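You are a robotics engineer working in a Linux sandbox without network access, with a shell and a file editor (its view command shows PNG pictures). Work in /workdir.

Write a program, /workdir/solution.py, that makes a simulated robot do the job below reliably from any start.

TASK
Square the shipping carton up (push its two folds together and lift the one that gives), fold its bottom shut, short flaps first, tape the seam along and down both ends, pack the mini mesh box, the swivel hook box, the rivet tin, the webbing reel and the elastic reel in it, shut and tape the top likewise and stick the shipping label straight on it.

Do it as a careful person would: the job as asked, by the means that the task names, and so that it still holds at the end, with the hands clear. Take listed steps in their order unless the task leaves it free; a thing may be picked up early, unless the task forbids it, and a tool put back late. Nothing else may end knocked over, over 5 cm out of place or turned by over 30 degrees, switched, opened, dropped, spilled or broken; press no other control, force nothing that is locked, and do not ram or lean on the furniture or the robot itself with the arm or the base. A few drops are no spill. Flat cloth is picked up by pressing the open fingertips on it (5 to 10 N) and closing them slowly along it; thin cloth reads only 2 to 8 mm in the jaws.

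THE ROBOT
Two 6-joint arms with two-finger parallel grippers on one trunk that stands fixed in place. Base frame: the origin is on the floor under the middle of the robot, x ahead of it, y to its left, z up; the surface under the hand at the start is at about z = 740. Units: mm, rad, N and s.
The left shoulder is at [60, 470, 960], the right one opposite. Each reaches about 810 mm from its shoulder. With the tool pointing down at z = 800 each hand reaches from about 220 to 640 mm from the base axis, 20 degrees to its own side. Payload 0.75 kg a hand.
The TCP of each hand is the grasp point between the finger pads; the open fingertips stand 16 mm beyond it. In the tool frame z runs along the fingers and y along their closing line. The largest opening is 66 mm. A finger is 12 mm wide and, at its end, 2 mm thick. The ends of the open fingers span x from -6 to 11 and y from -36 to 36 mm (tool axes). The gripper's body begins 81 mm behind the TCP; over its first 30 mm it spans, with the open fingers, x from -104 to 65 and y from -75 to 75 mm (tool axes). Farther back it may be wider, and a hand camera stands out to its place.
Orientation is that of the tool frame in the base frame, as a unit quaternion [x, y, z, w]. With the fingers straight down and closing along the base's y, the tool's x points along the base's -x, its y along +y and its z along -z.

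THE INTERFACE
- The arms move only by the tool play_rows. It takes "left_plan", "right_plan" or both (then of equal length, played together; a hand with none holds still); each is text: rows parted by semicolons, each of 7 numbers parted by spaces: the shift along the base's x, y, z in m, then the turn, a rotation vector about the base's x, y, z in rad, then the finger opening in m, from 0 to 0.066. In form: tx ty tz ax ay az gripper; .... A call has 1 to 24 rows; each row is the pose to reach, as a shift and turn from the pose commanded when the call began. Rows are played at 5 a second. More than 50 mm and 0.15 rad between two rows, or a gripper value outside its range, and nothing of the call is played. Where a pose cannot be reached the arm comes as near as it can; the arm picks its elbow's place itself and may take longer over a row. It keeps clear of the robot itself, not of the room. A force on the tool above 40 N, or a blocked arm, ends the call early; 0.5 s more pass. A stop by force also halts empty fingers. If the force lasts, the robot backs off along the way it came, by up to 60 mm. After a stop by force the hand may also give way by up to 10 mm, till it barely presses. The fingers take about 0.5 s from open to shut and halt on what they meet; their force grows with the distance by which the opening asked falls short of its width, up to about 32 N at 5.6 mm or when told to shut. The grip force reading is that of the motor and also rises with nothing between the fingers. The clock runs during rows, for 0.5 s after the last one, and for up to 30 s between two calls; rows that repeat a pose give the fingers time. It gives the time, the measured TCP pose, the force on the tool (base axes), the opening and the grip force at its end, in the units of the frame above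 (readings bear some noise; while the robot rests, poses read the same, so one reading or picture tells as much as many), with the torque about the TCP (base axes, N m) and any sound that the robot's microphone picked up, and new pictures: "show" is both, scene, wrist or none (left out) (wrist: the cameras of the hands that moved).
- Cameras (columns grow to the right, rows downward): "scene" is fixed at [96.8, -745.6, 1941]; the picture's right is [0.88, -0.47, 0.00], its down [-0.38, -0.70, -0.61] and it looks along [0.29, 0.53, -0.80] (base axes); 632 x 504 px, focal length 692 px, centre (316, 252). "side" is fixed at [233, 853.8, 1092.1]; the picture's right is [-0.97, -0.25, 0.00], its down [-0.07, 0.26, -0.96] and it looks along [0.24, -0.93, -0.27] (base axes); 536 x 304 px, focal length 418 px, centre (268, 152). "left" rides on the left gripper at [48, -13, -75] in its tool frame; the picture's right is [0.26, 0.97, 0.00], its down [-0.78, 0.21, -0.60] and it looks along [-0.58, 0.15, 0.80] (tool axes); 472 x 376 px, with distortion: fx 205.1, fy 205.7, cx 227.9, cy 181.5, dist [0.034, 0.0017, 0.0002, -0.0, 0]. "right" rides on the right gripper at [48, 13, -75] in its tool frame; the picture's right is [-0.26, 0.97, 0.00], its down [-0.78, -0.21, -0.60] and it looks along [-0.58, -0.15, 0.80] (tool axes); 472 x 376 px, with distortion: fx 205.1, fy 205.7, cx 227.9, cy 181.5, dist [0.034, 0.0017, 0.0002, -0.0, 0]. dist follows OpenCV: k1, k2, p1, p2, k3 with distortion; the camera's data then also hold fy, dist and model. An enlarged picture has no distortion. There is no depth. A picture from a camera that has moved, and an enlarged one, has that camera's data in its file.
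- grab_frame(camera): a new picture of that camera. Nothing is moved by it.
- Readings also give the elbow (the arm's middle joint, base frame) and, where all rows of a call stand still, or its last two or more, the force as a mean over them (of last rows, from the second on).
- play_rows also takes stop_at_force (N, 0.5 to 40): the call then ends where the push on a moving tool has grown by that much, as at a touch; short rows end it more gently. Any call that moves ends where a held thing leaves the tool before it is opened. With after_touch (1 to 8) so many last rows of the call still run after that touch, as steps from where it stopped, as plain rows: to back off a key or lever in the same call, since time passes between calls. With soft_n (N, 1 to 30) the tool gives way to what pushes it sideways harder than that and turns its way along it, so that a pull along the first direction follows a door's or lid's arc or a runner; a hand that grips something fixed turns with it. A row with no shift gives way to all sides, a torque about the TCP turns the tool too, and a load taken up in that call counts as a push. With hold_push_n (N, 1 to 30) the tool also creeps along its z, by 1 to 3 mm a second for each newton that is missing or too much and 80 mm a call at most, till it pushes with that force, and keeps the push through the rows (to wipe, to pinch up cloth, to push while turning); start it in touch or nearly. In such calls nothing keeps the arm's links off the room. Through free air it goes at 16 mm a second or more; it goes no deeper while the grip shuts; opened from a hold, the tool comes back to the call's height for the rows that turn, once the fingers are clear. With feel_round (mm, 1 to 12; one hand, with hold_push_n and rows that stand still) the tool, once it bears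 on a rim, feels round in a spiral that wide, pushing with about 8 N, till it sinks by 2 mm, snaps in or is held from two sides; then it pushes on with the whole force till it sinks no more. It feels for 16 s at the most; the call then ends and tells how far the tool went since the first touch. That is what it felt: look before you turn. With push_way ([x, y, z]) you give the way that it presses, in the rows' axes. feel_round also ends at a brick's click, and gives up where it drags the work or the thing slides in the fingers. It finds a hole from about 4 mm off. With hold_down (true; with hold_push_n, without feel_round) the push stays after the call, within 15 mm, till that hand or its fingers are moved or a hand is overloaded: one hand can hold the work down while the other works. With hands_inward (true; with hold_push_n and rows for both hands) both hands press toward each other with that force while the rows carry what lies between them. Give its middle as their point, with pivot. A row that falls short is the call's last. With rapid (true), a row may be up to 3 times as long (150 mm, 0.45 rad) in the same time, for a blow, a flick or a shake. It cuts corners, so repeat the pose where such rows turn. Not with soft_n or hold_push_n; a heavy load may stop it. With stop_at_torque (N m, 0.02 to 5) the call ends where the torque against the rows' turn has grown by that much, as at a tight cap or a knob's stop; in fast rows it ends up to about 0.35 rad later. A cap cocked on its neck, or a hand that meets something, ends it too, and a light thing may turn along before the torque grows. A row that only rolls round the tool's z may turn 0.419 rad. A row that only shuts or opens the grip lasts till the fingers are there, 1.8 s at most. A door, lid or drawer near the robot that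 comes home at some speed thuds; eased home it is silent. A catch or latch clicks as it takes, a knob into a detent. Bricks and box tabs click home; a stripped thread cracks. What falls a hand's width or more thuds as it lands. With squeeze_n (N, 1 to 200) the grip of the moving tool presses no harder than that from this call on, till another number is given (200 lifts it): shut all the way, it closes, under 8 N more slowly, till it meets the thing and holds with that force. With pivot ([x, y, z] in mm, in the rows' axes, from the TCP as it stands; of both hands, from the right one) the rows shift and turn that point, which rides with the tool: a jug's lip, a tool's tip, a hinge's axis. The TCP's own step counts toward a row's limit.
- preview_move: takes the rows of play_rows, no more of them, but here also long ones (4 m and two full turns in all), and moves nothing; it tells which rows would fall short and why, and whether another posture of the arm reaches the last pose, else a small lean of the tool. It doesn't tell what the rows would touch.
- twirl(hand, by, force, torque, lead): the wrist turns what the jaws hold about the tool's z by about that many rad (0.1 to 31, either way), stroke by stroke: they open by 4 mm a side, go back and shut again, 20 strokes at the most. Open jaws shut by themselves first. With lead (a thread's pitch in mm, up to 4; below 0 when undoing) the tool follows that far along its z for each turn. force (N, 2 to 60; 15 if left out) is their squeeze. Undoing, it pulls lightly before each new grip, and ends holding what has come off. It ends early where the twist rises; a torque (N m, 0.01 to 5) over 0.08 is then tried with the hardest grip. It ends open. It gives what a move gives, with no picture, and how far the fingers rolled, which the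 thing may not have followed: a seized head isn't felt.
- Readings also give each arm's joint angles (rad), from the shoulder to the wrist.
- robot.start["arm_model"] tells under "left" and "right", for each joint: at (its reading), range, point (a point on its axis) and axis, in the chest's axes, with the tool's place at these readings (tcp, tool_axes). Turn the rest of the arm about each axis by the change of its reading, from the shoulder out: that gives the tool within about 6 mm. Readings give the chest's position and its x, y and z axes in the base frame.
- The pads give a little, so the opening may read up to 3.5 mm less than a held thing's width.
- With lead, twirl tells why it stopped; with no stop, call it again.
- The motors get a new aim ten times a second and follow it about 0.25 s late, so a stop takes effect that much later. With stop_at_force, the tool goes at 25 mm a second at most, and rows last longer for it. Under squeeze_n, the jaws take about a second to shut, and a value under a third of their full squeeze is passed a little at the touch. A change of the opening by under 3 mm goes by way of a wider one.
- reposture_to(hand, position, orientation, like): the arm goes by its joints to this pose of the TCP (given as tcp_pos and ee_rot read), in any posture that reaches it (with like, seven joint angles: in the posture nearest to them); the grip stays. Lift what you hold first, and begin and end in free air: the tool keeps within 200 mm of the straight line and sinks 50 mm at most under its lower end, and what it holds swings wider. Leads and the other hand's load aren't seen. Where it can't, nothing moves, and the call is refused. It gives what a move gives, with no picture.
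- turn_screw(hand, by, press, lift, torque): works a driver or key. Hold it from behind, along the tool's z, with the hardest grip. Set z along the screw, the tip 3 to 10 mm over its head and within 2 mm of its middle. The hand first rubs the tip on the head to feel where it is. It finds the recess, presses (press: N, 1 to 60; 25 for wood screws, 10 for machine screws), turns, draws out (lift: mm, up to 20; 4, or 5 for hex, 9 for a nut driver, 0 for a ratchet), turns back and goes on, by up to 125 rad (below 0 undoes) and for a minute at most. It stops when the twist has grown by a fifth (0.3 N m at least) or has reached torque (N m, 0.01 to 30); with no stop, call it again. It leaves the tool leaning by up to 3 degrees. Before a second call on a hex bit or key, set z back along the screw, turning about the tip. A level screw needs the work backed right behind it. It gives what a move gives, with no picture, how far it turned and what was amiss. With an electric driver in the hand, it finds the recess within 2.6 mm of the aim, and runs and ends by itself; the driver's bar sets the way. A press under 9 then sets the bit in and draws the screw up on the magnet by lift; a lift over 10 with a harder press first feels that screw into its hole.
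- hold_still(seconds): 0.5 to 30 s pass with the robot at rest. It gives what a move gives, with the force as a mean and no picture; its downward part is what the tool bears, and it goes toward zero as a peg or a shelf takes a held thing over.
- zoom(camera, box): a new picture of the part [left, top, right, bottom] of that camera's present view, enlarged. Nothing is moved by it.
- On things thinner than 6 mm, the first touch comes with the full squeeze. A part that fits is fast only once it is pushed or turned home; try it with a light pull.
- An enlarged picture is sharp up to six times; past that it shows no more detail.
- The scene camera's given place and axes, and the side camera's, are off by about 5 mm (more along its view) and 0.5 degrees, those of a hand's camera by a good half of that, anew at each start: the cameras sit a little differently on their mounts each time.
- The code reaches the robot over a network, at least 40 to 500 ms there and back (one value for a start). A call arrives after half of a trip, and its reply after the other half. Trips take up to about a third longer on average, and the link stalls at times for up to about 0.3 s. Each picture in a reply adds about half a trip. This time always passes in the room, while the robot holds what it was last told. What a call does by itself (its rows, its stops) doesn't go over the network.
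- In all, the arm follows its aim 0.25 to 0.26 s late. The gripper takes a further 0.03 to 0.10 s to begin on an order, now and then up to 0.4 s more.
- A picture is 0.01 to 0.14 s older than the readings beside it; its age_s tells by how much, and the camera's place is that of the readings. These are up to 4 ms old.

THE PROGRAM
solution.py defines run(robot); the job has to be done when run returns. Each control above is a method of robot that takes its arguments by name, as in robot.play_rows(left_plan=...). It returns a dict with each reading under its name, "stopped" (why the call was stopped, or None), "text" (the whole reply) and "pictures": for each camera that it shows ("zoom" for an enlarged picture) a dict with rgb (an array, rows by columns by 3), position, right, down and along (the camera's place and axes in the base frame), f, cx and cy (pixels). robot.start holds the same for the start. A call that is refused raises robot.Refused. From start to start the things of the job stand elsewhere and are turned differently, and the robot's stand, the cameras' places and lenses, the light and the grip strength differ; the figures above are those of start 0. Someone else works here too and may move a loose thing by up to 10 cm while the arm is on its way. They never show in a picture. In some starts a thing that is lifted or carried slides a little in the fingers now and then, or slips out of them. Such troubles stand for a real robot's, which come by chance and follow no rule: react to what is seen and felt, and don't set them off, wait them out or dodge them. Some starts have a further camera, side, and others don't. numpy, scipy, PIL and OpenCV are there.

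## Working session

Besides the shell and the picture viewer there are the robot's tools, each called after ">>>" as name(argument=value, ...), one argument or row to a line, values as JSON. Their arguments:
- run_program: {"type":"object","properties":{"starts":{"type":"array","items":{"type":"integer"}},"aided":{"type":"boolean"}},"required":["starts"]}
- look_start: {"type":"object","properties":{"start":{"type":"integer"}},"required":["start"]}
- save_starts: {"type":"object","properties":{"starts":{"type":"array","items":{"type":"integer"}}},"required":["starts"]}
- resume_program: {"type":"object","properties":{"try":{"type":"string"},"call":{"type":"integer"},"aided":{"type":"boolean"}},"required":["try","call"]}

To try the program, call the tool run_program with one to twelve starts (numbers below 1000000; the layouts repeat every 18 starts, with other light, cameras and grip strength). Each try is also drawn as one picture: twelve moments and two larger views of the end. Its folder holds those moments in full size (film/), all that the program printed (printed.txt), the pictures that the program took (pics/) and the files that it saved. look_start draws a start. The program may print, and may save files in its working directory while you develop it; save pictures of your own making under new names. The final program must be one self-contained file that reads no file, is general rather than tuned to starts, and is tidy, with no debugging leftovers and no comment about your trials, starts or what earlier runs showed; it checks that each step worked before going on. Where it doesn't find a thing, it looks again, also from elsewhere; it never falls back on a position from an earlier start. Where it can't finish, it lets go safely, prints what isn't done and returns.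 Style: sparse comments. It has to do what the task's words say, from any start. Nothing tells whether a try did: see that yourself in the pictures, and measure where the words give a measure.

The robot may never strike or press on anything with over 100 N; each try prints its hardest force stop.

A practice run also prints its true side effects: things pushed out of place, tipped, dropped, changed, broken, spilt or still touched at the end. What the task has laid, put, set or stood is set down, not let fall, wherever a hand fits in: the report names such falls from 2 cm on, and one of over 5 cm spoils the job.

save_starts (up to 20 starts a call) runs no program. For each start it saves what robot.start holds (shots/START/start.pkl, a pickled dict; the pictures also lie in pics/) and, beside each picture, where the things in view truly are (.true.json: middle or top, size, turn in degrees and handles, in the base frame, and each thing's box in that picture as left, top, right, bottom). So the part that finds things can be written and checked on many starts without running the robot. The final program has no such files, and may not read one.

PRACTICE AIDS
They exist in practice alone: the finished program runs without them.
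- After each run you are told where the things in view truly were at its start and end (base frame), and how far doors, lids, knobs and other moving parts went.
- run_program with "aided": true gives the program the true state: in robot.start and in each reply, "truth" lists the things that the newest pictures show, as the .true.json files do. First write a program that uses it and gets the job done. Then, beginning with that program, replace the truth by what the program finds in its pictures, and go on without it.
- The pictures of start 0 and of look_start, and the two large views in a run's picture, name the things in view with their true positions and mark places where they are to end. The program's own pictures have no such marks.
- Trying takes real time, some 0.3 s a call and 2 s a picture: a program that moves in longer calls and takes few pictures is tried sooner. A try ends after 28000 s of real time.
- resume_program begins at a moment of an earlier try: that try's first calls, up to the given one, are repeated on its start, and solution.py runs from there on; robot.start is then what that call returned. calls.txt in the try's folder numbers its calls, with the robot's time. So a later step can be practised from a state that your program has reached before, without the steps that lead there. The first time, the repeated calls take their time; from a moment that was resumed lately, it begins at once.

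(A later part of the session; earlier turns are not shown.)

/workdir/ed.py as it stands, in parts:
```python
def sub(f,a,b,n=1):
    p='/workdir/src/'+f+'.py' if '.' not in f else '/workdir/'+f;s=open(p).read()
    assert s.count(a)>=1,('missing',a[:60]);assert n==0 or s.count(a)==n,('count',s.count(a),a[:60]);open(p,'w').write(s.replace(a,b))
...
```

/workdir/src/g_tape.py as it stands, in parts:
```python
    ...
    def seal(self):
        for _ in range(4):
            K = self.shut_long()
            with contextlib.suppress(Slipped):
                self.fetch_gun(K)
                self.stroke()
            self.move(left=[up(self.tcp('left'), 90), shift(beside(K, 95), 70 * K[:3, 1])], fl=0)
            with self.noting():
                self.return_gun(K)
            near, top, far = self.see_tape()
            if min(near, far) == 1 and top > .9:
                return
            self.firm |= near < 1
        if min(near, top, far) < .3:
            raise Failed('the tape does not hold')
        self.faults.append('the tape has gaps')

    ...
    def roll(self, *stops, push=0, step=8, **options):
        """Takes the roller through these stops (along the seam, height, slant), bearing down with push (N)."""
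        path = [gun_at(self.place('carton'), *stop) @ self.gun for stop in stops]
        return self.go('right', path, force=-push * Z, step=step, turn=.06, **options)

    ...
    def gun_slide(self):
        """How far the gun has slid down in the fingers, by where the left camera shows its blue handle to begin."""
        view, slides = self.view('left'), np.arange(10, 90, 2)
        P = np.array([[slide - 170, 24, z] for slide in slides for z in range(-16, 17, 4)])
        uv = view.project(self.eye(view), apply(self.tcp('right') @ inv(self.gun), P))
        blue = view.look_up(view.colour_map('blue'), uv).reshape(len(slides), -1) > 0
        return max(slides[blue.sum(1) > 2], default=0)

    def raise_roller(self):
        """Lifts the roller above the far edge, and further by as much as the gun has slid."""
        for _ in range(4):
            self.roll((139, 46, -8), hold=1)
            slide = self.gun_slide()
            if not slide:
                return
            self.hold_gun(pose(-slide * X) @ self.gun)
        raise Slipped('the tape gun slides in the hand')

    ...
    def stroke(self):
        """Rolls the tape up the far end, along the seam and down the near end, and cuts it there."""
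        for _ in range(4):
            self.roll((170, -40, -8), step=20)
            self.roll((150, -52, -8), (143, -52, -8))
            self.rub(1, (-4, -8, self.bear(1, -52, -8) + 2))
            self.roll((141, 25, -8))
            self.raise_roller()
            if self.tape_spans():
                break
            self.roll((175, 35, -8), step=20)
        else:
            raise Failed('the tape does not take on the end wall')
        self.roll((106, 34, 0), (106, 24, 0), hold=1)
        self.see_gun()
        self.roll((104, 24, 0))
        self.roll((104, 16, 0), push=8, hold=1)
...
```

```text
truly, parts that move: shipping carton back wall turns from 90 (shut) to 0 (open) degrees: 178 at the start, 45 to 178 on the way, 92.3 at the end; shipping carton back top flap turns from 90 (shut) to 0 (open) degrees: 0 at the start, -0.8 to 1.4 on the way, 1.4 at the end; shipping carton right wall turns from 90 (shut) to 0 (open) degrees: 2 at the start, 2 to 135 on the way, 87.7 at the end; shipping carton back bottom flap turns from 90 (shut) to 0 (open) degrees: 0 at the start, -1.4 to 89.5 on the way, 89 at the end; shipping carton left wall turns from 90 (shut) to 0 (open) degrees: 2 at the start, 2 to 135 on the way, 87.7 at the end; shipping carton front top flap turns from 90 (shut) to 0 (open) degrees: 0 at the start, 0 to 2.3 on the way, 1.2 at the end; shipping carton right top flap turns from 90 (shut) to 0 (open) degrees: -0 at the start, -0 to -0 on the way, -0 at the end; shipping carton left top flap turns from 90 (shut) to 0 (open) degrees: 0 at the start, 0 to 0 on the way, 0 at the end
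Stopped: gun fell. Not done: taping the bottom.

start 204: the program ran to its end; ended at 690 s after 324 calls; force stops 0; side effects: picking tray was pushed out of place; picture: runs/114_start204/film.png
truly, at the start (base frame, mm): shipping carton middle [405.0, 79.0, 742.0], turned -94.0 degrees; mini mesh box middle [651.0, 349.0, 762.0], turned -87.0 degrees; shipping carton inside top [360.0, 82.0, 828.0], turned -94.0 degrees; swivel hook box middle [563.0, 389.0, 757.0], turned -87.0 degrees; rivet tin middle [569.0, 287.0, 756.0], turned -87.0 degrees; webbing reel middle [476.0, 389.0, 759.0], turned -87.0 degrees; elastic reel middle [482.0, 289.0, 765.0], turned -87.0 degrees; shipping label middle [689.0, -343.0, 815.0], turned -91.0 degrees; shipping carton back bottom flap middle [299.0, -84.0, 752.0], turned to 0.0 degrees (shut 90.0, open 0.0); shipping carton back wall middle [393.0, -90.0, 752.0], turned to 178.0 degrees (shut 90.0, open 0.0); shipping carton left bottom flap middle [317.0, 120.0, 749.0], turned to 0.0 degrees (shut 90.0, open 0.0); shipping carton front bottom flap middle [311.0, 86.0, 742.0], turned to 0.0 degrees (shut 90.0, open 0.0); shipping carton left wall middle [407.0, 114.0, 749.0], turned to 2.0 degrees (shut 90.0, open 0.0); shipping carton back top flap middle [487.0, -97.0, 752.0], turned to 0.0 degrees (shut 90.0, open 0.0); shipping carton left top flap middle [497.0, 108.0, 749.0], turned to 0.0 degrees (shut 90.0, open 0.0); picking tray middle [561.0, 344.0, 746.0], turned -87.0 degrees
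truly, at the end (base frame, mm): shipping carton middle [316.0, -84.0, 876.0], turned -33.0 degrees; mini mesh box middle [586.0, 405.0, 762.0], turned -87.0 degrees; shipping carton inside top [362.0, -11.0, 921.0], turned -33.0 degrees; swivel hook box middle [498.0, 446.0, 757.0], turned -87.0 degrees; rivet tin middle [504.0, 344.0, 756.0], turned -87.0 degrees; webbing reel middle [411.0, 446.0, 759.0], turned -87.0 degrees; elastic reel middle [416.0, 346.0, 765.0], turned -87.0 degrees; shipping label middle [689.0, -343.0, 815.0], turned -91.0 degrees; blue tape gun middle [417.0, -312.0, 769.0], turned -6.0 degrees; shipping carton front bottom flap middle [339.0, -47.0, 927.0], turned to 90.2 degrees (shut 90.0, open 0.0); picking tray middle [496.0, 401.0, 746.0], turned -87.0 degrees; shipping carton back wall middle [412.0, 60.0, 876.0], turned to 91.4 degrees (shut 90.0, open 0.0); shipping carton right wall middle [467.0, -77.0, 876.0], turned to 88.6 degrees (shut 90.0, open 0.0); shipping carton left bottom flap middle [297.0, 30.0, 923.0], turned to 90.0 degrees (shut 90.0, open 0.0); shipping carton left wall middle [261.0, 54.0, 876.0], turned to 88.6 degrees (shut 90.0, open 0.0); shipping carton back bottom flap middle [389.0, 24.0, 927.0], turned to 90.3 degrees (shut 90.0, open 0.0)
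truly, parts that move: shipping carton back bottom flap turns from 90 (shut) to 0 (open) degrees: 0 at the start, -1.5 to 90.3 on the way, 90.3 at the end; shipping carton back wall turns from 90 (shut) to 0 (open) degrees: 178 at the start, 45 to 178 on the way, 91.4 at the end; shipping carton left bottom flap turns from 90 (shut) to 0 (open) degrees: 0 at the start, 0 to 145.9 on the way, 90 at the end; shipping carton front bottom flap turns from 90 (shut) to 0 (open) degrees: 0 at the start, -1.3 to 90.3 on the way, 90.2 at the end; shipping carton left wall turns from 90 (shut) to 0 (open) degrees: 2 at the start, 2 to 135 on the way, 88.6 at the end; shipping carton back top flap turns from 90 (shut) to 0 (open) degrees: 0 at the start, -1.2 to 2.4 on the way, -0.2 at the end; shipping carton left top flap turns from 90 (shut) to 0 (open) degrees: 0 at the start, 0 to 0 on the way, 0 at the end; shipping carton front top flap turns from 90 (shut) to 0 (open) degrees: 0 at the start, -0.3 to 3.4 on the way, 1.7 at the end
Stopped: test ends. Not done: taping the bottom.

start 205: the program ran to its end; ended at 543 s after 300 calls; force stops 0; side effects: none; picture: runs/114_start205/film.png
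truly, at the start (base frame, mm): shipping carton middle [479.0, 42.0, 742.0], turned -102.0 degrees; mini mesh box middle [376.0, 383.0, 762.0], turned 80.0 degrees; shipping carton inside top [435.0, 52.0, 828.0], turned -102.0 degrees; swivel hook box middle [452.0, 324.0, 757.0], turned 80.0 degrees; rivet tin middle [470.0, 424.0, 756.0], turned 80.0 degrees; webbing reel middle [536.0, 303.0, 759.0], turned 80.0 degrees; elastic reel middle [554.0, 402.0, 765.0], turned 80.0 degrees; shipping label middle [716.0, -348.0, 815.0], turned -89.0 degrees; shipping carton back bottom flap middle [351.0, -104.0, 752.0], turned to 0.0 degrees (shut 90.0, open 0.0); shipping carton front bottom flap middle [387.0, 62.0, 742.0], turned to 0.0 degrees (shut 90.0, open 0.0); shipping carton left bottom flap middle [398.0, 96.0, 749.0], turned to 0.0 degrees (shut 90.0, open 0.0); shipping carton back wall middle [443.0, -124.0, 752.0], turned to 178.0 degrees (shut 90.0, open 0.0); shipping carton left wall middle [486.0, 77.0, 749.0], turned to 2.0 degrees (shut 90.0, open 0.0); shipping carton back top flap middle [534.0, -144.0, 752.0], turned to 0.0 degrees (shut 90.0, open 0.0); shipping carton front top flap middle [571.0, 22.0, 742.0], turned to 0.0 degrees (shut 90.0, open 0.0); shipping carton left top flap middle [574.0, 57.0, 749.0], turned to 0.0 degrees (shut 90.0, open 0.0)
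truly, at the end (base frame, mm): shipping carton middle [313.0, -74.0, 876.0], turned -31.0 degrees; mini mesh box middle [376.0, 383.0, 762.0], turned 80.0 degrees; shipping carton inside top [358.0, 0.0, 921.0], turned -31.0 degrees; swivel hook box middle [452.0, 324.0, 757.0], turned 80.0 degrees; rivet tin middle [470.0, 424.0, 756.0], turned 80.0 degrees; webbing reel middle [536.0, 303.0, 759.0], turned 80.0 degrees; elastic reel middle [554.0, 402.0, 765.0], turned 80.0 degrees; shipping label middle [716.0, -348.0, 815.0], turned -89.0 degrees; blue tape gun middle [464.0, -353.0, 769.0], turned -4.0 degrees; picking tray middle [464.0, 367.0, 746.0], turned 80.0 degrees; shipping carton back wall middle [406.0, 72.0, 876.0], turned to 91.9 degrees (shut 90.0, open 0.0); shipping carton back bottom flap middle [384.0, 35.0, 927.0], turned to 90.3 degrees (shut 90.0, open 0.0); shipping carton left bottom flap middle [292.0, 38.0, 923.0], turned to 90.0 degrees (shut 90.0, open 0.0); shipping carton front bottom flap middle [335.0, -37.0, 927.0], turned to 90.2 degrees (shut 90.0, open 0.0); shipping carton left wall middle [255.0, 61.0, 876.0], turned to 88.1 degrees (shut 90.0, open 0.0); shipping carton right wall middle [465.0, -63.0, 876.0], turned to 88.1 degrees (shut 90.0, open 0.0)
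truly, parts that move: shipping carton back bottom flap turns from 90 (shut) to 0 (open) degrees: 0 at the start, -1.4 to 90.3 on the way, 90.3 at the end; shipping carton front bottom flap turns from 90 (shut) to 0 (open) degrees: 0 at the start, -1.4 to 90.3 on the way, 90.2 at the end; shipping carton left bottom flap turns from 90 (shut) to 0 (open) degrees: 0 at the start, 0 to 145.9 on the way, 90 at the end; shipping carton back wall turns from 90 (shut) to 0 (open) degrees: 178 at the start, 45 to 178 on the way, 91.9 at the end; shipping carton left wall turns from 90 (shut) to 0 (open) degrees: 2 at the start, 2 to 135 on the way, 88.1 at the end; shipping carton back top flap turns from 90 (shut) to 0 (open) degrees: 0 at the start, 0 to 1.9 on the way, 0.7 at the end; shipping carton front top flap turns from 90 (shut) to 0 (open) degrees: 0 at the start, -0.3 to 1.9 on the way, 1.1 at the end; shipping carton left top flap turns from 90 (shut) to 0 (open) degrees: 0 at the start, 0 to 0 on the way, 0 at the end
Stopped: test ends. Not done: taping the bottom.

start 206: the program ran to its end; ended at 483 s after 239 calls; force stops 0; side effects: picking tray was pushed out of place; picture: runs/114_start206/film.png
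truly, at the start (base frame, mm): shipping carton middle [452.0, 128.0, 742.0], turned -118.0 degrees; mini mesh box middle [483.0, 398.0, 762.0], turned 93.0 degrees; shipping carton inside top [413.0, 149.0, 828.0], turned -118.0 degrees; swivel hook box middle [570.0, 357.0, 757.0], turned 93.0 degrees; rivet tin middle [565.0, 459.0, 756.0], turned 93.0 degrees; webbing reel middle [658.0, 357.0, 759.0], turned 93.0 degrees; elastic reel middle [653.0, 457.0, 765.0], turned 93.0 degrees; shipping label middle [644.0, -300.0, 815.0], turned -93.0 degrees; shipping carton back bottom flap middle [288.0, 23.0, 752.0], turned to 0.0 degrees (shut 90.0, open 0.0); shipping carton right bottom flap middle [275.0, -10.0, 745.0], turned to -0.0 degrees (shut 90.0, open 0.0); shipping carton back wall middle [371.0, -22.0, 752.0], turned to 178.0 degrees (shut 90.0, open 0.0); shipping carton right wall middle [354.0, -53.0, 745.0], turned to 2.0 degrees (shut 90.0, open 0.0); shipping carton back top flap middle [453.0, -66.0, 752.0], turned to 0.0 degrees (shut 90.0, open 0.0); shipping carton right top flap middle [433.0, -95.0, 745.0], turned to -0.0 degrees (shut 90.0, open 0.0); shipping carton front bottom flap middle [369.0, 173.0, 742.0], turned to 0.0 degrees (shut 90.0, open 0.0); shipping carton left bottom flap middle [390.0, 202.0, 749.0], turned to 0.0 degrees (shut 90.0, open 0.0)
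truly, at the end (base frame, mm): shipping carton middle [305.0, -82.0, 876.0], turned -34.0 degrees; mini mesh box middle [414.0, 456.0, 762.0], turned 92.0 degrees; shipping carton inside top [353.0, -10.0, 921.0], turned -34.0 degrees; swivel hook box middle [500.0, 413.0, 757.0], turned 92.0 degrees; rivet tin middle [497.0, 515.0, 756.0], turned 92.0 degrees; webbing reel middle [587.0, 411.0, 759.0], turned 92.0 degrees; elastic reel middle [584.0, 511.0, 765.0], turned 92.0 degrees; shipping label middle [644.0, -300.0, 815.0], turned -93.0 degrees; blue tape gun middle [400.0, -293.0, 769.0], turned 26.0 degrees; shipping carton front bottom flap middle [324.0, -54.0, 953.0], turned to 53.4 degrees (shut 90.0, open 0.0); shipping carton right bottom flap middle [422.0, -55.0, 924.0], turned to 89.0 degrees (shut 90.0, open 0.0); shipping carton right wall middle [457.0, -80.0, 876.0], turned to 87.7 degrees (shut 90.0, open 0.0); shipping carton back bottom flap middle [388.0, 29.0, 953.0], turned to 52.9 degrees (shut 90.0, open 0.0); shipping carton back wall middle [407.0, 58.0, 876.0], turned to 92.3 degrees (shut 90.0, open 0.0); shipping carton left bottom flap middle [290.0, 30.0, 924.0], turned to 89.3 degrees (shut 90.0, open 0.0); shipping carton left wall middle [255.0, 56.0, 876.0], turned to 87.7 degrees (shut 90.0, open 0.0)
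truly, parts that move: shipping carton back bottom flap turns from 90 (shut) to 0 (open) degrees: 0 at the start, -1.4 to 89.4 on the way, 52.9 at the end; shipping carton right bottom flap turns from 90 (shut) to 0 (open) degrees: -0 at the start, -0 to 142 on the way, 89 at the end; shipping carton back wall turns from 90 (shut) to 0 (open) degrees: 178 at the start, 45 to 178 on the way, 92.3 at the end; shipping carton right wall turns from 90 (shut) to 0 (open) degrees: 2 at the start, 2 to 135 on the way, 87.7 at the end; shipping carton back top flap turns from 90 (shut) to 0 (open) degrees: 0 at the start, 0 to 1.8 on the way, 1.3 at the end; shipping carton right top flap turns from 90 (shut) to 0 (open) degrees: -0 at the start, -0 to 0.1 on the way, 0.1 at the end; shipping carton front bottom flap turns from 90 (shut) to 0 (open) degrees: 0 at the start, -1.4 to 90.3 on the way, 53.4 at the end; shipping carton left bottom flap turns from 90 (shut) to 0 (open) degrees: 0 at the start, 0 to 146.7 on the way, 89.3 at the end
Stopped: the right hand cannot reach [ 321. -337.  816.]. Not done: taping the bottom.

start 207: the program ran to its end; ended at 665 s after 304 calls; force stops 0; side effects: picking tray was pushed out of place; picture: runs/114_start207/film.png
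truly, at the start (base frame, mm): shipping carton middle [473.0, 58.0, 742.0], turned -86.0 degrees; mini mesh box middle [523.0, 319.0, 762.0], turned -92.0 degrees; shipping carton inside top [428.0, 55.0, 828.0], turned -86.0 degrees; swivel hook box middle [440.0, 368.0, 757.0], turned -92.0 degrees; rivet tin middle [436.0, 266.0, 756.0], turned -92.0 degrees; webbing reel middle [354.0, 376.0, 759.0], turned -92.0 degrees; elastic reel middle [349.0, 276.0, 765.0], turned -92.0 degrees; shipping label middle [671.0, -377.0, 815.0], turned -62.0 degrees; picking tray middle [433.0, 323.0, 746.0], turned -92.0 degrees; shipping carton back bottom flap middle [391.0, -118.0, 752.0], turned to 0.0 degrees (shut 90.0, open 0.0); shipping carton front bottom flap middle [379.0, 52.0, 742.0], turned to 0.0 degrees (shut 90.0, open 0.0); shipping carton left bottom flap middle [380.0, 87.0, 749.0], turned to 0.0 degrees (shut 90.0, open 0.0); shipping carton right bottom flap middle [397.0, -153.0, 745.0], turned to -0.0 degrees (shut 90.0, open 0.0); shipping carton left wall middle [470.0, 93.0, 749.0], turned to 2.0 degrees (shut 90.0, open 0.0); shipping carton left top flap middle [560.0, 100.0, 749.0], turned to 0.0 degrees (shut 90.0, open 0.0); shipping carton back wall middle [484.0, -111.0, 752.0], turned to 178.0 degrees (shut 90.0, open 0.0)
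truly, at the end (base frame, mm): shipping carton middle [374.0, -53.0, 876.0], turned -22.0 degrees; mini mesh box middle [523.0, 412.0, 762.0], turned -92.0 degrees; shipping carton inside top [406.0, 27.0, 921.0], turned -22.0 degrees; swivel hook box middle [440.0, 460.0, 757.0], turned -92.0 degrees; rivet tin middle [436.0, 359.0, 756.0], turned -92.0 degrees; webbing reel middle [354.0, 469.0, 759.0], turned -92.0 degrees; elastic reel middle [349.0, 369.0, 765.0], turned -92.0 degrees; shipping label middle [671.0, -377.0, 815.0], turned -62.0 degrees; shipping carton back wall middle [432.0, 110.0, 876.0], turned to 87.9 degrees (shut 90.0, open 0.0); shipping carton back bottom flap middle [416.0, 70.0, 927.0], turned to 89.9 degrees (shut 90.0, open 0.0); shipping carton left bottom flap middle [330.0, 59.0, 923.0], turned to 89.7 degrees (shut 90.0, open 0.0); picking tray middle [433.0, 416.0, 746.0], turned -92.0 degrees; shipping carton left wall middle [290.0, 74.0, 876.0], turned to 92.1 degrees (shut 90.0, open 0.0); blue tape gun middle [522.0, -290.0, 769.0], turned 18.0 degrees; shipping carton back top flap middle [432.0, 110.0, 783.0], turned to 0.8 degrees (shut 90.0, open 0.0); shipping carton front bottom flap middle [390.0, -13.0, 927.0], turned to 89.9 degrees (shut 90.0, open 0.0)
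truly, parts that move: shipping carton back bottom flap turns from 90 (shut) to 0 (open) degrees: 0 at the start, -1.4 to 90.3 on the way, 89.9 at the end; shipping carton front bottom flap turns from 90 (shut) to 0 (open) degrees: 0 at the start, -1.4 to 90.3 on the way, 89.9 at the end; shipping carton left bottom flap turns from 90 (shut) to 0 (open) degrees: 0 at the start, 0 to 146.4 on the way, 89.7 at the end; shipping carton right bottom flap turns from 90 (shut) to 0 (open) degrees: -0 at the start, -0 to 143.5 on the way, 89.7 at the end; shipping carton left wall turns from 90 (shut) to 0 (open) degrees: 2 at the start, 2 to 135 on the way, 92.1 at the end; shipping carton left top flap turns from 90 (shut) to 0 (open) degrees: 0 at the start, -0.1 to 0 on the way, -0.1 at the end; shipping carton back wall turns from 90 (shut) to 0 (open) degrees: 178 at the start, 45 to 178 on the way, 87.9 at the end; shipping carton front top flap turns from 90 (shut) to 0 (open) degrees: 0 at the start, 0 to 2.7 on the way, 2.7 at the end
Stopped: gun fell. Not done: taping the bottom.

start 208: the program ran to its end; ended at 547 s after 313 calls; force stops 0; side effects: picking tray was pushed out of place; picture: runs/114_start208/film.png
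truly, at the start (base frame, mm): shipping carton middle [385.0, 102.0, 742.0], turned -102.0 degrees; mini mesh box middle [605.0, 254.0, 762.0], turned 180.0 degrees; shipping carton inside top [341.0, 111.0, 828.0], turned -102.0 degrees; swivel hook box middle [650.0, 339.0, 757.0], turned 180.0 degrees; rivet tin middle [548.0, 339.0, 756.0], turned 180.0 degrees; webbing reel middle [655.0, 426.0, 759.0], turned 180.0 degrees; elastic reel middle [555.0, 426.0, 765.0], turned 180.0 degrees; shipping label middle [607.0, -333.0, 815.0], turned -76.0 degrees; shipping carton back bottom flap middle [258.0, -45.0, 752.0], turned to 0.0 degrees (shut 90.0, open 0.0); shipping carton back wall middle [349.0, -64.0, 752.0], turned to 178.0 degrees (shut 90.0, open 0.0); shipping carton left bottom flap middle [304.0, 155.0, 749.0], turned to 0.0 degrees (shut 90.0, open 0.0); shipping carton left wall middle [392.0, 136.0, 749.0], turned to 2.0 degrees (shut 90.0, open 0.0); shipping carton front bottom flap middle [293.0, 122.0, 742.0], turned to 0.0 degrees (shut 90.0, open 0.0); shipping carton back top flap middle [441.0, -84.0, 752.0], turned to 0.0 degrees (shut 90.0, open 0.0); shipping carton left top flap middle [480.0, 118.0, 749.0], turned to 0.0 degrees (shut 90.0, open 0.0); shipping carton front top flap middle [477.0, 82.0, 742.0], turned to 0.0 degrees (shut 90.0, open 0.0)
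truly, at the end (base frame, mm): shipping carton middle [323.0, -87.0, 876.0], turned -30.0 degrees; mini mesh box middle [538.0, 337.0, 762.0], turned 180.0 degrees; shipping carton inside top [366.0, -12.0, 921.0], turned -30.0 degrees; swivel hook box middle [583.0, 422.0, 757.0], turned 180.0 degrees; rivet tin middle [481.0, 422.0, 756.0], turned 180.0 degrees; webbing reel middle [588.0, 509.0, 759.0], turned 180.0 degrees; elastic reel middle [488.0, 509.0, 765.0], turned 180.0 degrees; shipping label middle [607.0, -333.0, 815.0], turned -76.0 degrees; blue tape gun middle [350.0, -300.0, 769.0], turned -17.0 degrees; shipping carton front bottom flap middle [345.0, -49.0, 927.0], turned to 90.2 degrees (shut 90.0, open 0.0); shipping carton back wall middle [413.0, 62.0, 876.0], turned to 91.7 degrees (shut 90.0, open 0.0); shipping carton right bottom flap middle [437.0, -50.0, 923.0], turned to 90.0 degrees (shut 90.0, open 0.0); shipping carton back bottom flap middle [392.0, 24.0, 927.0], turned to 90.3 degrees (shut 90.0, open 0.0); shipping carton right wall middle [474.0, -73.0, 876.0], turned to 88.3 degrees (shut 90.0, open 0.0); shipping carton left bottom flap middle [299.0, 25.0, 923.0], turned to 90.0 degrees (shut 90.0, open 0.0); picking tray middle [538.0, 427.0, 746.0], turned 180.0 degrees
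truly, parts that move: shipping carton back bottom flap turns from 90 (shut) to 0 (open) degrees: 0 at the start, -1.5 to 90.3 on the way, 90.3 at the end; shipping carton back wall turns from 90 (shut) to 0 (open) degrees: 178 at the start, 45 to 178 on the way, 91.7 at the end; shipping carton left bottom flap turns from 90 (shut) to 0 (open) degrees: 0 at the start, 0 to 145.3 on the way, 90 at the end; shipping carton left wall turns from 90 (shut) to 0 (open) degrees: 2 at the start, 2 to 135 on the way, 88.3 at the end; shipping carton front bottom flap turns from 90 (shut) to 0 (open) degrees: 0 at the start, -1.4 to 90.3 on the way, 90.2 at the end; shipping carton back top flap turns from 90 (shut) to 0 (open) degrees: 0 at the start, -0.6 to 1.7 on the way, 0.8 at the end; shipping carton left top flap turns from 90 (shut) to 0 (open) degrees: 0 at the start, 0 to 0 on the way, 0 at the end; shipping carton front top flap turns from 90 (shut) to 0 (open) degrees: 0 at the start, 0 to 4.4 on the way, 1.6 at the end
Stopped: test ends. Not done: taping the bottom.

start 209: the program ran to its end; ended at 561 s after 302 calls; force stops 0; side effects: picking tray was pushed out of place; picture: runs/114_start209/film.png
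truly, at the start (base frame, mm): shipping carton middle [464.0, 30.0, 742.0], turned -93.0 degrees; mini mesh box middle [734.0, 326.0, 762.0], turned -110.0 degrees; shipping carton inside top [419.0, 32.0, 828.0], turned -93.0 degrees; swivel hook box middle [669.0, 398.0, 757.0], turned -110.0 degrees; rivet tin middle [634.0, 302.0, 756.0], turned -110.0 degrees; webbing reel middle [589.0, 432.0, 759.0], turned -110.0 degrees; elastic reel middle [555.0, 338.0, 765.0], turned -110.0 degrees; shipping label middle [672.0, -344.0, 815.0], turned -126.0 degrees; navy mesh sample middle [359.0, 705.0, 757.0]; shipping carton front bottom flap middle [370.0, 35.0, 742.0], turned to 0.0 degrees (shut 90.0, open 0.0); shipping carton back bottom flap middle [360.0, -134.0, 752.0], turned to 0.0 degrees (shut 90.0, open 0.0); shipping carton left bottom flap middle [376.0, 70.0, 749.0], turned to 0.0 degrees (shut 90.0, open 0.0); shipping carton right bottom flap middle [362.0, -170.0, 745.0], turned to -0.0 degrees (shut 90.0, open 0.0); shipping carton back wall middle [454.0, -140.0, 752.0], turned to 178.0 degrees (shut 90.0, open 0.0); shipping carton left wall middle [465.0, 65.0, 749.0], turned to 2.0 degrees (shut 90.0, open 0.0); shipping carton left top flap middle [555.0, 60.0, 749.0], turned to 0.0 degrees (shut 90.0, open 0.0)
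truly, at the end (base frame, mm): shipping carton middle [324.0, -77.0, 876.0], turned -32.0 degrees; mini mesh box middle [593.0, 388.0, 762.0], turned -109.0 degrees; shipping carton inside top [370.0, -4.0, 921.0], turned -32.0 degrees; swivel hook box middle [527.0, 458.0, 757.0], turned -109.0 degrees; rivet tin middle [494.0, 362.0, 756.0], turned -109.0 degrees; webbing reel middle [447.0, 491.0, 759.0], turned -109.0 degrees; elastic reel middle [414.0, 397.0, 765.0], turned -109.0 degrees; shipping label middle [672.0, -344.0, 815.0], turned -126.0 degrees; blue tape gun middle [420.0, -351.0, 769.0], turned 5.0 degrees; shipping carton back wall middle [421.0, 67.0, 876.0], turned to 92.0 degrees (shut 90.0, open 0.0); shipping carton front bottom flap middle [347.0, -41.0, 927.0], turned to 90.2 degrees (shut 90.0, open 0.0); picking tray middle [508.0, 417.0, 746.0], turned -109.0 degrees; shipping carton right bottom flap middle [440.0, -46.0, 923.0], turned to 90.0 degrees (shut 90.0, open 0.0); shipping carton left bottom flap middle [305.0, 35.0, 923.0], turned to 90.0 degrees (shut 90.0, open 0.0); shipping carton left wall middle [269.0, 60.0, 876.0], turned to 88.0 degrees (shut 90.0, open 0.0); shipping carton back bottom flap middle [398.0, 30.0, 927.0], turned to 90.3 degrees (shut 90.0, open 0.0)
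truly, parts that move: shipping carton front bottom flap turns from 90 (shut) to 0 (open) degrees: 0 at the start, -1.4 to 90.3 on the way, 90.2 at the end; shipping carton back bottom flap turns from 90 (shut) to 0 (open) degrees: 0 at the start, -1.4 to 90.3 on the way, 90.3 at the end; shipping carton left bottom flap turns from 90 (shut) to 0 (open) degrees: 0 at the start, 0 to 146.5 on the way, 90 at the end; shipping carton right bottom flap turns from 90 (shut) to 0 (open) degrees: -0 at the start, -0 to 141.5 on the way, 90 at the end; shipping carton back wall turns from 90 (shut) to 0 (open) degrees: 178 at the start, 45 to 178 on the way, 92 at the end; shipping carton left wall turns from 90 (shut) to 0 (open) degrees: 2 at the start, 2 to 135 on the way, 88 at the end; shipping carton left top flap turns from 90 (shut) to 0 (open) degrees: 0 at the start, 0 to 0 on the way, 0 at the end; shipping carton front top flap turns from 90 (shut) to 0 (open) degrees: 0 at the start, -0.1 to 3 on the way, 1.2 at the end
Stopped: test ends. Not done: taping the bottom.

start 210: the program ran to its end; ended at 600 s after 334 calls; force stops 0; side effects: picking tray was pushed out of place; picture: runs/114_start210/film.png
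truly, at the start (base frame, mm): shipping carton middle [395.0, 143.0, 742.0], turned -76.0 degrees; mini mesh box middle [673.0, 500.0, 762.0], turned 6.0 degrees; shipping carton inside top [352.0, 132.0, 828.0], turned -76.0 degrees; swivel hook box middle [637.0, 411.0, 757.0], turned 6.0 degrees; rivet tin middle [739.0, 421.0, 756.0], turned 6.0 degrees; webbing reel middle [641.0, 324.0, 759.0], turned 6.0 degrees; elastic reel middle [740.0, 334.0, 765.0], turned 6.0 degrees; shipping label middle [640.0, -303.0, 815.0], turned -93.0 degrees; shipping carton back bottom flap middle [346.0, -45.0, 752.0], turned to 0.0 degrees (shut 90.0, open 0.0); shipping carton back wall middle [437.0, -22.0, 752.0], turned to 178.0 degrees (shut 90.0, open 0.0); shipping carton front bottom flap middle [304.0, 120.0, 742.0], turned to 0.0 degrees (shut 90.0, open 0.0); shipping carton left bottom flap middle [299.0, 155.0, 749.0], turned to 0.0 degrees (shut 90.0, open 0.0); shipping carton back top flap middle [528.0, 1.0, 752.0], turned to 0.0 degrees (shut 90.0, open 0.0); shipping carton left wall middle [386.0, 177.0, 749.0], turned to 2.0 degrees (shut 90.0, open 0.0); shipping carton front top flap middle [486.0, 166.0, 742.0], turned to 0.0 degrees (shut 90.0, open 0.0); shipping carton left top flap middle [474.0, 199.0, 749.0], turned to 0.0 degrees (shut 90.0, open 0.0)
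truly, at the end (base frame, mm): shipping carton middle [330.0, -85.0, 876.0], turned -29.0 degrees; mini mesh box middle [510.0, 538.0, 762.0], turned 7.0 degrees; shipping carton inside top [372.0, -9.0, 921.0], turned -29.0 degrees; swivel hook box middle [477.0, 448.0, 757.0], turned 7.0 degrees; rivet tin middle [578.0, 461.0, 756.0], turned 7.0 degrees; webbing reel middle [483.0, 361.0, 759.0], turned 7.0 degrees; elastic reel middle [582.0, 374.0, 765.0], turned 7.0 degrees; shipping label middle [640.0, -303.0, 815.0], turned -93.0 degrees; blue tape gun middle [405.0, -300.0, 769.0], turned 0.0 degrees; shipping carton front bottom flap middle [351.0, -48.0, 927.0], turned to 90.1 degrees (shut 90.0, open 0.0); shipping carton back wall middle [418.0, 64.0, 876.0], turned to 91.7 degrees (shut 90.0, open 0.0); shipping carton right bottom flap middle [444.0, -47.0, 923.0], turned to 90.0 degrees (shut 90.0, open 0.0); shipping carton right wall middle [481.0, -69.0, 876.0], turned to 88.3 degrees (shut 90.0, open 0.0); shipping carton back bottom flap middle [397.0, 27.0, 927.0], turned to 90.3 degrees (shut 90.0, open 0.0); shipping carton left bottom flap middle [305.0, 26.0, 923.0], turned to 90.0 degrees (shut 90.0, open 0.0); picking tray middle [522.0, 449.0, 746.0], turned 7.0 degrees
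truly, parts that move: shipping carton back bottom flap turns from 90 (shut) to 0 (open) degrees: 0 at the start, -2 to 90.3 on the way, 90.3 at the end; shipping carton back wall turns from 90 (shut) to 0 (open) degrees: 178 at the start, 45 to 178 on the way, 91.7 at the end; shipping carton front bottom flap turns from 90 (shut) to 0 (open) degrees: 0 at the start, -1.4 to 90.3 on the way, 90.1 at the end; shipping carton left bottom flap turns from 90 (shut) to 0 (open) degrees: 0 at the start, 0 to 146.4 on the way, 90 at the end; shipping carton back top flap turns from 90 (shut) to 0 (open) degrees: 0 at the start, -1.2 to 2.1 on the way, 0.5 at the end; shipping carton left wall turns from 90 (shut) to 0 (open) degrees: 2 at the start, 2 to 135 on the way, 88.3 at the end; shipping carton front top flap turns from 90 (shut) to 0 (open) degrees: 0 at the start, 0 to 2.4 on the way, 1.4 at the end; shipping carton left top flap turns from 90 (shut) to 0 (open) degrees: 0 at the start, 0 to 0 on the way, 0 at the end
Stopped: test ends. Not done: taping the bottom.

start 211: the program ran to its end; ended at 633 s after 314 calls; force stops 0; side effects: none; picture: runs/114_start211/film.png
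truly, at the start (base frame, mm): shipping carton middle [465.0, 38.0, 742.0], turned -100.0 degrees; mini mesh box middle [406.0, 343.0, 762.0], turned 97.0 degrees; shipping carton inside top [421.0, 46.0, 828.0], turned -100.0 degrees; swivel hook box middle [496.0, 309.0, 757.0], turned 97.0 degrees; rivet tin middle [484.0, 410.0, 756.0], turned 97.0 degrees; webbing reel middle [583.0, 314.0, 759.0], turned 97.0 degrees; elastic reel middle [571.0, 413.0, 765.0], turned 97.0 degrees; shipping label middle [672.0, -316.0, 815.0], turned -122.0 degrees; shipping carton back bottom flap middle [342.0, -112.0, 752.0], turned to 0.0 degrees (shut 90.0, open 0.0); shipping carton front bottom flap middle [373.0, 55.0, 742.0], turned to 0.0 degrees (shut 90.0, open 0.0); shipping carton left bottom flap middle [383.0, 89.0, 749.0], turned to 0.0 degrees (shut 90.0, open 0.0); shipping carton back wall middle [435.0, -129.0, 752.0], turned to 178.0 degrees (shut 90.0, open 0.0); shipping carton right bottom flap middle [340.0, -147.0, 745.0], turned to -0.0 degrees (shut 90.0, open 0.0); shipping carton left wall middle [471.0, 73.0, 749.0], turned to 2.0 degrees (shut 90.0, open 0.0); shipping carton right wall middle [428.0, -164.0, 745.0], turned to 2.0 degrees (shut 90.0, open 0.0); shipping carton back top flap middle [527.0, -146.0, 752.0], turned to 0.0 degrees (shut 90.0, open 0.0)
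truly, at the end (base frame, mm): shipping carton middle [313.0, -77.0, 876.0], turned -30.0 degrees; mini mesh box middle [387.0, 370.0, 762.0], turned 97.0 degrees; shipping carton inside top [357.0, -2.0, 921.0], turned -30.0 degrees; swivel hook box middle [476.0, 335.0, 757.0], turned 97.0 degrees; rivet tin middle [465.0, 437.0, 756.0], turned 97.0 degrees; webbing reel middle [563.0, 340.0, 759.0], turned 97.0 degrees; elastic reel middle [552.0, 440.0, 765.0], turned 97.0 degrees; shipping label middle [672.0, -316.0, 815.0], turned -122.0 degrees; blue tape gun middle [427.0, -381.0, 769.0], turned -6.0 degrees; picking tray middle [476.0, 380.0, 746.0], turned 97.0 degrees; shipping carton front bottom flap middle [335.0, -40.0, 927.0], turned to 90.2 degrees (shut 90.0, open 0.0); shipping carton back wall middle [406.0, 70.0, 876.0], turned to 92.2 degrees (shut 90.0, open 0.0); shipping carton right bottom flap middle [428.0, -42.0, 923.0], turned to 90.0 degrees (shut 90.0, open 0.0); shipping carton back bottom flap middle [384.0, 33.0, 927.0], turned to 90.3 degrees (shut 90.0, open 0.0); shipping carton left bottom flap middle [291.0, 35.0, 923.0], turned to 90.0 degrees (shut 90.0, open 0.0); shipping carton right wall middle [465.0, -65.0, 876.0], turned to 87.8 degrees (shut 90.0, open 0.0)
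truly, parts that move: shipping carton back bottom flap turns from 90 (shut) to 0 (open) degrees: 0 at the start, -0.9 to 90.3 on the way, 90.3 at the end; shipping carton front bottom flap turns from 90 (shut) to 0 (open) degrees: 0 at the start, -0.2 to 90.3 on the way, 90.2 at the end; shipping carton left bottom flap turns from 90 (shut) to 0 (open) degrees: 0 at the start, 0 to 145.7 on the way, 90 at the end; shipping carton back wall turns from 90 (shut) to 0 (open) degrees: 178 at the start, 45 to 178 on the way, 92.2 at the end; shipping carton right bottom flap turns from 90 (shut) to 0 (open) degrees: -0 at the start, -0 to 143.3 on the way, 90 at the end; shipping carton left wall turns from 90 (shut) to 0 (open) degrees: 2 at the start, 2 to 135 on the way, 87.8 at the end; shipping carton right wall turns from 90 (shut) to 0 (open) degrees: 2 at the start, 2 to 135.1 on the way, 87.8 at the end; shipping carton back top flap turns from 90 (shut) to 0 (open) degrees: 0 at the start, 0 to 1.6 on the way, 0.1 at the end
Stopped: test ends. Not done: taping the bottom.

start 212: the program ran to its end; ended at 624 s after 309 calls; force stops 0; side effects: picking tray was pushed out of place; picture: runs/114_start212/film.png
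truly, at the start (base frame, mm): shipping carton middle [484.0, 63.0, 742.0], turned -95.0 degrees; mini mesh box middle [679.0, 328.0, 762.0], turned -102.0 degrees; shipping carton inside top [440.0, 67.0, 828.0], turned -95.0 degrees; swivel hook box middle [606.0, 390.0, 757.0], turned -102.0 degrees; rivet tin middle [584.0, 290.0, 756.0], turned -102.0 degrees; webbing reel middle [522.0, 414.0, 759.0], turned -102.0 degrees; elastic reel middle [501.0, 316.0, 765.0], turned -102.0 degrees; shipping label middle [672.0, -373.0, 815.0], turned -72.0 degrees; picking tray middle [592.0, 347.0, 746.0], turned -102.0 degrees; shipping carton back bottom flap middle [376.0, -98.0, 752.0], turned to 0.0 degrees (shut 90.0, open 0.0); shipping carton right bottom flap middle [377.0, -133.0, 745.0], turned to -0.0 degrees (shut 90.0, open 0.0); shipping carton front bottom flap middle [391.0, 72.0, 742.0], turned to 0.0 degrees (shut 90.0, open 0.0); shipping carton left bottom flap middle [398.0, 106.0, 749.0], turned to 0.0 degrees (shut 90.0, open 0.0); shipping carton back wall middle [469.0, -106.0, 752.0], turned to 178.0 degrees (shut 90.0, open 0.0); shipping carton left wall middle [488.0, 98.0, 749.0], turned to 2.0 degrees (shut 90.0, open 0.0); shipping carton left top flap middle [577.0, 90.0, 749.0], turned to 0.0 degrees (shut 90.0, open 0.0)
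truly, at the end (base frame, mm): shipping carton middle [320.0, -84.0, 876.0], turned -33.0 degrees; mini mesh box middle [597.0, 413.0, 762.0], turned -102.0 degrees; shipping carton inside top [366.0, -11.0, 921.0], turned -33.0 degrees; swivel hook box middle [523.0, 475.0, 757.0], turned -102.0 degrees; rivet tin middle [502.0, 375.0, 756.0], turned -102.0 degrees; webbing reel middle [439.0, 498.0, 759.0], turned -102.0 degrees; elastic reel middle [418.0, 400.0, 765.0], turned -102.0 degrees; shipping label middle [672.0, -374.0, 815.0], turned -72.0 degrees; blue tape gun middle [442.0, -324.0, 769.0], turned 8.0 degrees; shipping carton front bottom flap middle [343.0, -48.0, 927.0], turned to 90.2 degrees (shut 90.0, open 0.0); shipping carton back wall middle [417.0, 60.0, 876.0], turned to 91.7 degrees (shut 90.0, open 0.0); shipping carton right bottom flap middle [435.0, -54.0, 923.0], turned to 90.0 degrees (shut 90.0, open 0.0); picking tray middle [509.0, 432.0, 746.0], turned -102.0 degrees; shipping carton left bottom flap middle [301.0, 29.0, 923.0], turned to 90.0 degrees (shut 90.0, open 0.0); shipping carton right wall middle [471.0, -78.0, 876.0], turned to 88.3 degrees (shut 90.0, open 0.0); shipping carton back bottom flap middle [394.0, 23.0, 927.0], turned to 90.3 degrees (shut 90.0, open 0.0)
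truly, parts that move: shipping carton back bottom flap turns from 90 (shut) to 0 (open) degrees: 0 at the start, -1.5 to 90.3 on the way, 90.3 at the end; shipping carton right bottom flap turns from 90 (shut) to 0 (open) degrees: -0 at the start, -0 to 143.8 on the way, 90 at the end; shipping carton front bottom flap turns from 90 (shut) to 0 (open) degrees: 0 at the start, -1.4 to 90.3 on the way, 90.2 at the end; shipping carton left bottom flap turns from 90 (shut) to 0 (open) degrees: 0 at the start, 0 to 146.8 on the way, 90 at the end; shipping carton back wall turns from 90 (shut) to 0 (open) degrees: 178 at the start, 45 to 178 on the way, 91.7 at the end; shipping carton left wall turns from 90 (shut) to 0 (open) degrees: 2 at the start, 2 to 135 on the way, 88.3 at the end; shipping carton left top flap turns from 90 (shut) to 0 (open) degrees: 0 at the start, 0 to 0 on the way, 0 at the end; shipping carton front top flap turns from 90 (shut) to 0 (open) degrees: 0 at the start, 0 to 3.3 on the way, 1.3 at the end
Stopped: test ends. Not done: taping the bottom.
```

```bash
cd /workdir; for s in 201 202 203 204 205 206 207 208 209 210 211 212; do echo "== $s"; grep -E "mode|true seat|see_gun|slide |!!|tape \[|bear|  gun " runs/114_start$s/log.txt | grep -v "miss . carton\|miss . flat\|take_gun:" | sed 's/| .*_found.*//; s/_s:23..//; s,/workdir.*,,' | cut -c1-120 | head -14; done
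```

```text
== 201
mode long25 
461    gun True H[-220.   33.   -0.] a36 reach 584
470       bear 1 z -52 pry 8 g 23.3 roller [108.  -2. -38.]
true seat [-220.   33.   -0.]
478    slide 34 seat [-195.   33.   -0.] roller [139.   3.  47.]
480    slide 0 seat [-229.   33.   -0.] roller [136.  -2.  49.]
484    see_gun True share 0.87 [-229.   33.   -0.] -> [-229.   33.    0.] a36 g 21.6 [9. 7. 0.] stroke:1973 
490    see_gun True share 0.74 [-227.   33.   -0.] -> [-225.   33.   -0.] a36 g 21.6 [6. 4. 7.] stroke:1978 
521       bear -1 z -10 pry 6 g 23.4 roller [-113.    1.    5.]
589    tape [1. 1. 1.]
== 202
mode b15 
466    gun True H[-202.   33.    0.] a35 reach 550
474       bear 1 z -52 pry 8 g 23.3 roller [112.  -2. -41.]
true seat [-202.   33.    0.]
481    slide 0 seat [-187.   33.    0.] roller [138.   0.  43.]
484    see_gun True share 0.92 [-187.   33.    0.] -> [-205.   33.   -0.] a36 g 21.6 [6. 3. 5.] stroke:1973 
491    see_gun True share 0.85 [-207.   33.   -0.] -> [-207.   33.   -0.] a36 g 21.6 [5. 3. 9.] stroke:1978 
518       bear -1 z -10 pry 4 g 23.1 roller [-122.   -5.   -4.]
584    tape [1. 1. 1.]
== 203
mode long30 
460    gun True H[-235.   33.   -1.] a37 reach 582
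468       bear 1 z -52 pry 6 g 22.9 roller [104.  -2. -41.]
true seat [-235.   33.   -1.]
474    slide 0 seat [-205.   33.   -1.] roller [139.   1.  46.]
477    see_gun True share 0.87 [-205.   33.   -1.] -> [-217.   33.   -3.] a38 g 21.6 [10.  6.  2.] stroke:1973 
484    see_gun True share 0.74 [-179.   32.   -5.] -> [-157.   31.   -4.] a37 g 24.1 [14. -0.  0.] stroke:1978 
500 !! STOP stopped in row 14 (right hand): the arm was blocked; the commanded pose is now the measure | stroke:1985 dra
506 !! STOP stopped in row 23 (right hand): the arm was blocked; the commanded pose is now the measure | stroke:1985 dra
510 !! STOP stopped in row 21 (right hand): the arm was blocked; the commanded pose is now the measure | stroke:1985 dra
515 !! STOP stopped in row 18 (right hand): the arm was blocked; the commanded pose is now the measure | seal:1686 strok
518 !! STOP stopped in row 16 (right hand): the arm was blocked; the commanded pose is now the measure | seal:1686 strok
525       bear -1 z -10 pry 0 g 22.9 roller [-46.   8.  14.]
527 !! STOP stopped in row 5 (right hand): the arm was blocked; the commanded pose is now the measured | seal:1686 strok
== 204
mode long45 
518    gun True H[-242.   33.   -2.] a37 reach 590
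526       bear 1 z -52 pry 6 g 23.2 roller [105.  -2. -43.]
true seat [-242.   33.   -2.]
532    slide 54 seat [-197.   33.   -2.] roller [138.  -1.  49.]
536    slide 0 seat [-251.   33.   -2.] roller [139.   1.  47.]
536 !! no span
547       bear 1 z -52 pry 8 g 23.4 roller [101.  -6. -40.]
555    slide 0 seat [-251.   33.   -2.] roller [142.   1.  45.]
560    see_gun True share 0.92 [-251.   33.   -2.] -> [-254.   33.   -1.] a38 g 21.6 [10.  8.  2.] stroke:1973 
567    see_gun True share 0.87 [-250.   33.   -1.] -> [-249.   33.   -3.] a38 g 21.6 [6. 5. 8.] stroke:1978 
599       bear -1 z -10 pry 4 g 23.2 roller [-111.   -7.    1.]
673    tape [1. 1. 1.]
== 205
mode b50 
404    gun True H[-203.   34.   -3.] a36 reach 560
410       bear 1 z -52 pry 6 g 23.8 roller [107.  -3. -42.]
true seat [-203.   34.   -3.]
416    slide 60 seat [-153.   34.   -3.] roller [139.   2.  47.]
419    slide 0 seat [-213.   34.   -3.] roller [141.   2.  47.]
419 !! no span
426       bear 1 z -52 pry 6 g 23.6 roller [104.  -1. -40.]
433    slide 0 seat [-213.   34.   -3.] roller [141.   1.  45.]
436    see_gun True share 0.92 [-213.   34.   -3.] -> [-215.   34.   -4.] a39 g 21.5 [10.  8.  0.] stroke:1973 
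442    see_gun True share 0.84 [-211.   34.   -4.] -> [-209.   33.   -5.] a38 g 21.5 [8. 4. 7.] stroke:1978 
469       bear -1 z -10 pry 4 g 24.1 roller [-115.   -0.    5.]
529    tape [1. 1. 1.]
== 206
mode long45 
467 !! take_gun Failed the right hand cannot reach [ 321. -337.  816.] | seal:1685 _t:2377
== 207
mode b30 
538    gun True H[-207.   32.    0.] a45 reach 595
544       bear 1 z -52 pry 4 g 23.2 roller [116.  -1. -46.]
true seat [-207.   32.    0.]
552    slide 0 seat [-177.   32.    0.] roller [139.  -1.  49.]
556    see_gun True share 0.77 [-177.   32.    0.] -> [-195.   32.   -1.] a46 g 21.9 [ 8.  1. -0.] stroke:1973 
565    weak held gun 0.66 
565    see_gun True share 0.66 [-159.   31.   -3.] -> [-146.   30.   -6.] a40 g 26.7 [15. -0.  3.] stroke:1978 
586 !! STOP stopped in row 10 (right hand): the arm was blocked; the commanded pose is now the measure | stroke:1985 dra
598       bear -1 z -10 pry 0 g 22.0 roller [-104.   -2.  -12.]
604       bear -1 z -18 pry 0 g 21.5 roller [-95.  -0. -11.]
== 208
mode long35 
423    gun True H[-234.   32.   -6.] a38 reach 568
429       bear 1 z -52 pry 6 g 23.6 roller [105.  -3. -41.]
true seat [-234.   32.   -6.]
435    slide 46 seat [-199.   32.   -6.] roller [138.  -0.  50.]
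437    slide 0 seat [-245.   32.   -6.] roller [133.  -6.  39.]
440    see_gun True share 0.83 [-245.   32.   -6.] -> [-250.   32.   -6.] a40 g 21.7 [12.  8.  2.] stroke:1973 
446    see_gun True share 0.79 [-238.   32.   -6.] -> [-237.   32.   -7.] a41 g 21.7 [6. 5. 8.] stroke:1978 
472       bear -1 z -10 pry 4 g 24.3 roller [-114.   -1.    6.]
534    tape [1. 1. 1.]
== 209
mode b20 
438    gun True H[-204.   33.    7.] a33 reach 540
443       bear 1 z -52 pry 4 g 23.6 roller [111.   1. -44.]
true seat [-204.   33.    7.]
449    slide 0 seat [-184.   33.    7.] roller [141.   1.  48.]
452    see_gun True share 0.89 [-184.   33.    7.] -> [-204.   33.    6.] a30 g 21.6 [7. 4. 5.] stroke:1973 
458    see_gun True share 0.86 [-208.   33.    6.] -> [-204.   33.    6.] a30 g 21.6 [6. 1. 9.] stroke:1978 
485       bear -1 z -10 pry 4 g 23.9 roller [-112.   -3.    0.]
547    tape [0. 1. 1.]
== 210
mode long45 
475    gun True H[-245.   33.   -3.] a38 reach 568
480       bear 1 z -52 pry 4 g 23.0 roller [110.  -4. -49.]
true seat [-245.   33.   -3.]
486    slide 54 seat [-200.   33.   -3.] roller [137.  -1.  48.]
488    slide 0 seat [-254.   33.   -3.] roller [130. -11.  29.]
491    see_gun True share 0.79 [-254.   33.   -3.] -> [-265.   32.   -2.] a39 g 21.4 [12.  9.  3.] stroke:1973 
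497    see_gun True share 0.77 [-247.   32.   -3.] -> [-248.   32.   -5.] a40 g 21.4 [8. 6. 7.] stroke:1978 
525       bear -1 z -10 pry 4 g 23.6 roller [-115.   -5.    3.]
586    tape [1. 1. 1.]
== 211
mode b40 
490    gun True H[-200.   33.   -1.] a35 reach 543
498       bear 1 z -52 pry 8 g 23.2 roller [113.  -5. -43.]
true seat [-200.   33.   -1.]
505    slide 50 seat [-160.   33.   -1.] roller [139.  -1.  45.]
508    slide 0 seat [-210.   33.   -1.] roller [140.   1.  48.]
512    see_gun True share 0.90 [-210.   33.   -1.] -> [-216.   33.    1.] a36 g 21.8 [10.  7.  1.] stroke:1973 
519    see_gun True share 0.84 [-208.   33.    1.] -> [-206.   32.   -0.] a36 g 21.8 [7. 4. 7.] stroke:1978 
550       bear -1 z -10 pry 6 g 23.2 roller [-119.   -0.    3.]
617    tape [1. 1. 1.]
== 212
mode long35 
483    gun True H[-227.   33.   -2.] a42 reach 591
489       bear 1 z -52 pry 4 g 23.3 roller [110.  -2. -47.]
true seat [-227.   33.   -2.]
495    slide 46 seat [-192.   33.   -2.] roller [140.  -0.  49.]
498    slide 0 seat [-238.   33.   -2.] roller [136.  -3.  45.]
502    see_gun True share 0.88 [-238.   33.   -2.] -> [-237.   33.   -2.] a42 g 21.8 [10.  8.  2.] stroke:1973 
509    see_gun True share 0.74 [-235.   33.   -2.] -> [-232.   32.   -3.] a42 g 21.8 [7. 5. 8.] stroke:1978 
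538       bear -1 z -10 pry 4 g 24.3 roller [-111.   -7.    1.]
609    tape [1. 1. 1.]
```

```bash
cd /workdir && python3 - <<'E'
from ed import sub
sub('src/g_tape.py', 'np.arange(10, 90, 2)', 'np.arange(18, 80, 2)')
sub('src/g_tape.py', '[slide - 170, 24, z]', '[slide - 160, 24, z]')
sub('src/g_tape.py', 'def raise_roller(self):', 'def raise_roller(self, u, z):')
sub('src/g_tape.py', '''        for _ in range(4):
            self.roll((139, 46, -8), hold=1)
''', '''        for _ in range(4):
            self.roll((u, z, -8), hold=1)
''')
sub('src/g_tape.py', '''            self.roll((141, 25, -8))
            self.raise_roller()
''', '''            self.raise_roller(141, 25)
            self.raise_roller(139, 46)
''')
E
python3 build.py x; awk 'length>120' solution.py; diff clean_112.py solution.py; python3 -c "import solution"; python3 -m pyflakes solution.py 2>/dev/null; cp solution.py clean_115.py; cp -r src src_115; md5sum solution.py
```

```text
1936a1937,1954
>     def gun_slide(self):
>         """How far the gun has slid down in the fingers, by where the left camera shows its blue handle to begin."""
>         view, slides = self.view('left'), np.arange(18, 80, 2)
>         P = np.array([[slide - 160, 24, z] for slide in slides for z in range(-16, 17, 4)])
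>         uv = view.project(self.eye(view), apply(self.tcp('right') @ inv(self.gun), P))
>         blue = view.look_up(view.colour_map('blue'), uv).reshape(len(slides), -1) > 0
>         return max(slides[blue.sum(1) > 2], default=0)
> 
>     def raise_roller(self, u, z):
>         """Lifts the roller above the far edge, and further by as much as the gun has slid."""
>         for _ in range(4):
>             self.roll((u, z, -8), hold=1)
>             slide = self.gun_slide()
>             if not slide:
>                 return
>             self.hold_gun(pose(-slide * X) @ self.gun)
>         raise Slipped('the tape gun slides in the hand')
> 
1947,1948c1965,1966
<             self.roll((141, 25, -8))
<             self.roll((139, 46, -8), hold=1)
---
>             self.raise_roller(141, 25)
>             self.raise_roller(139, 46)
952a9ca52483187357e60cd3a152a78c  solution.py
```

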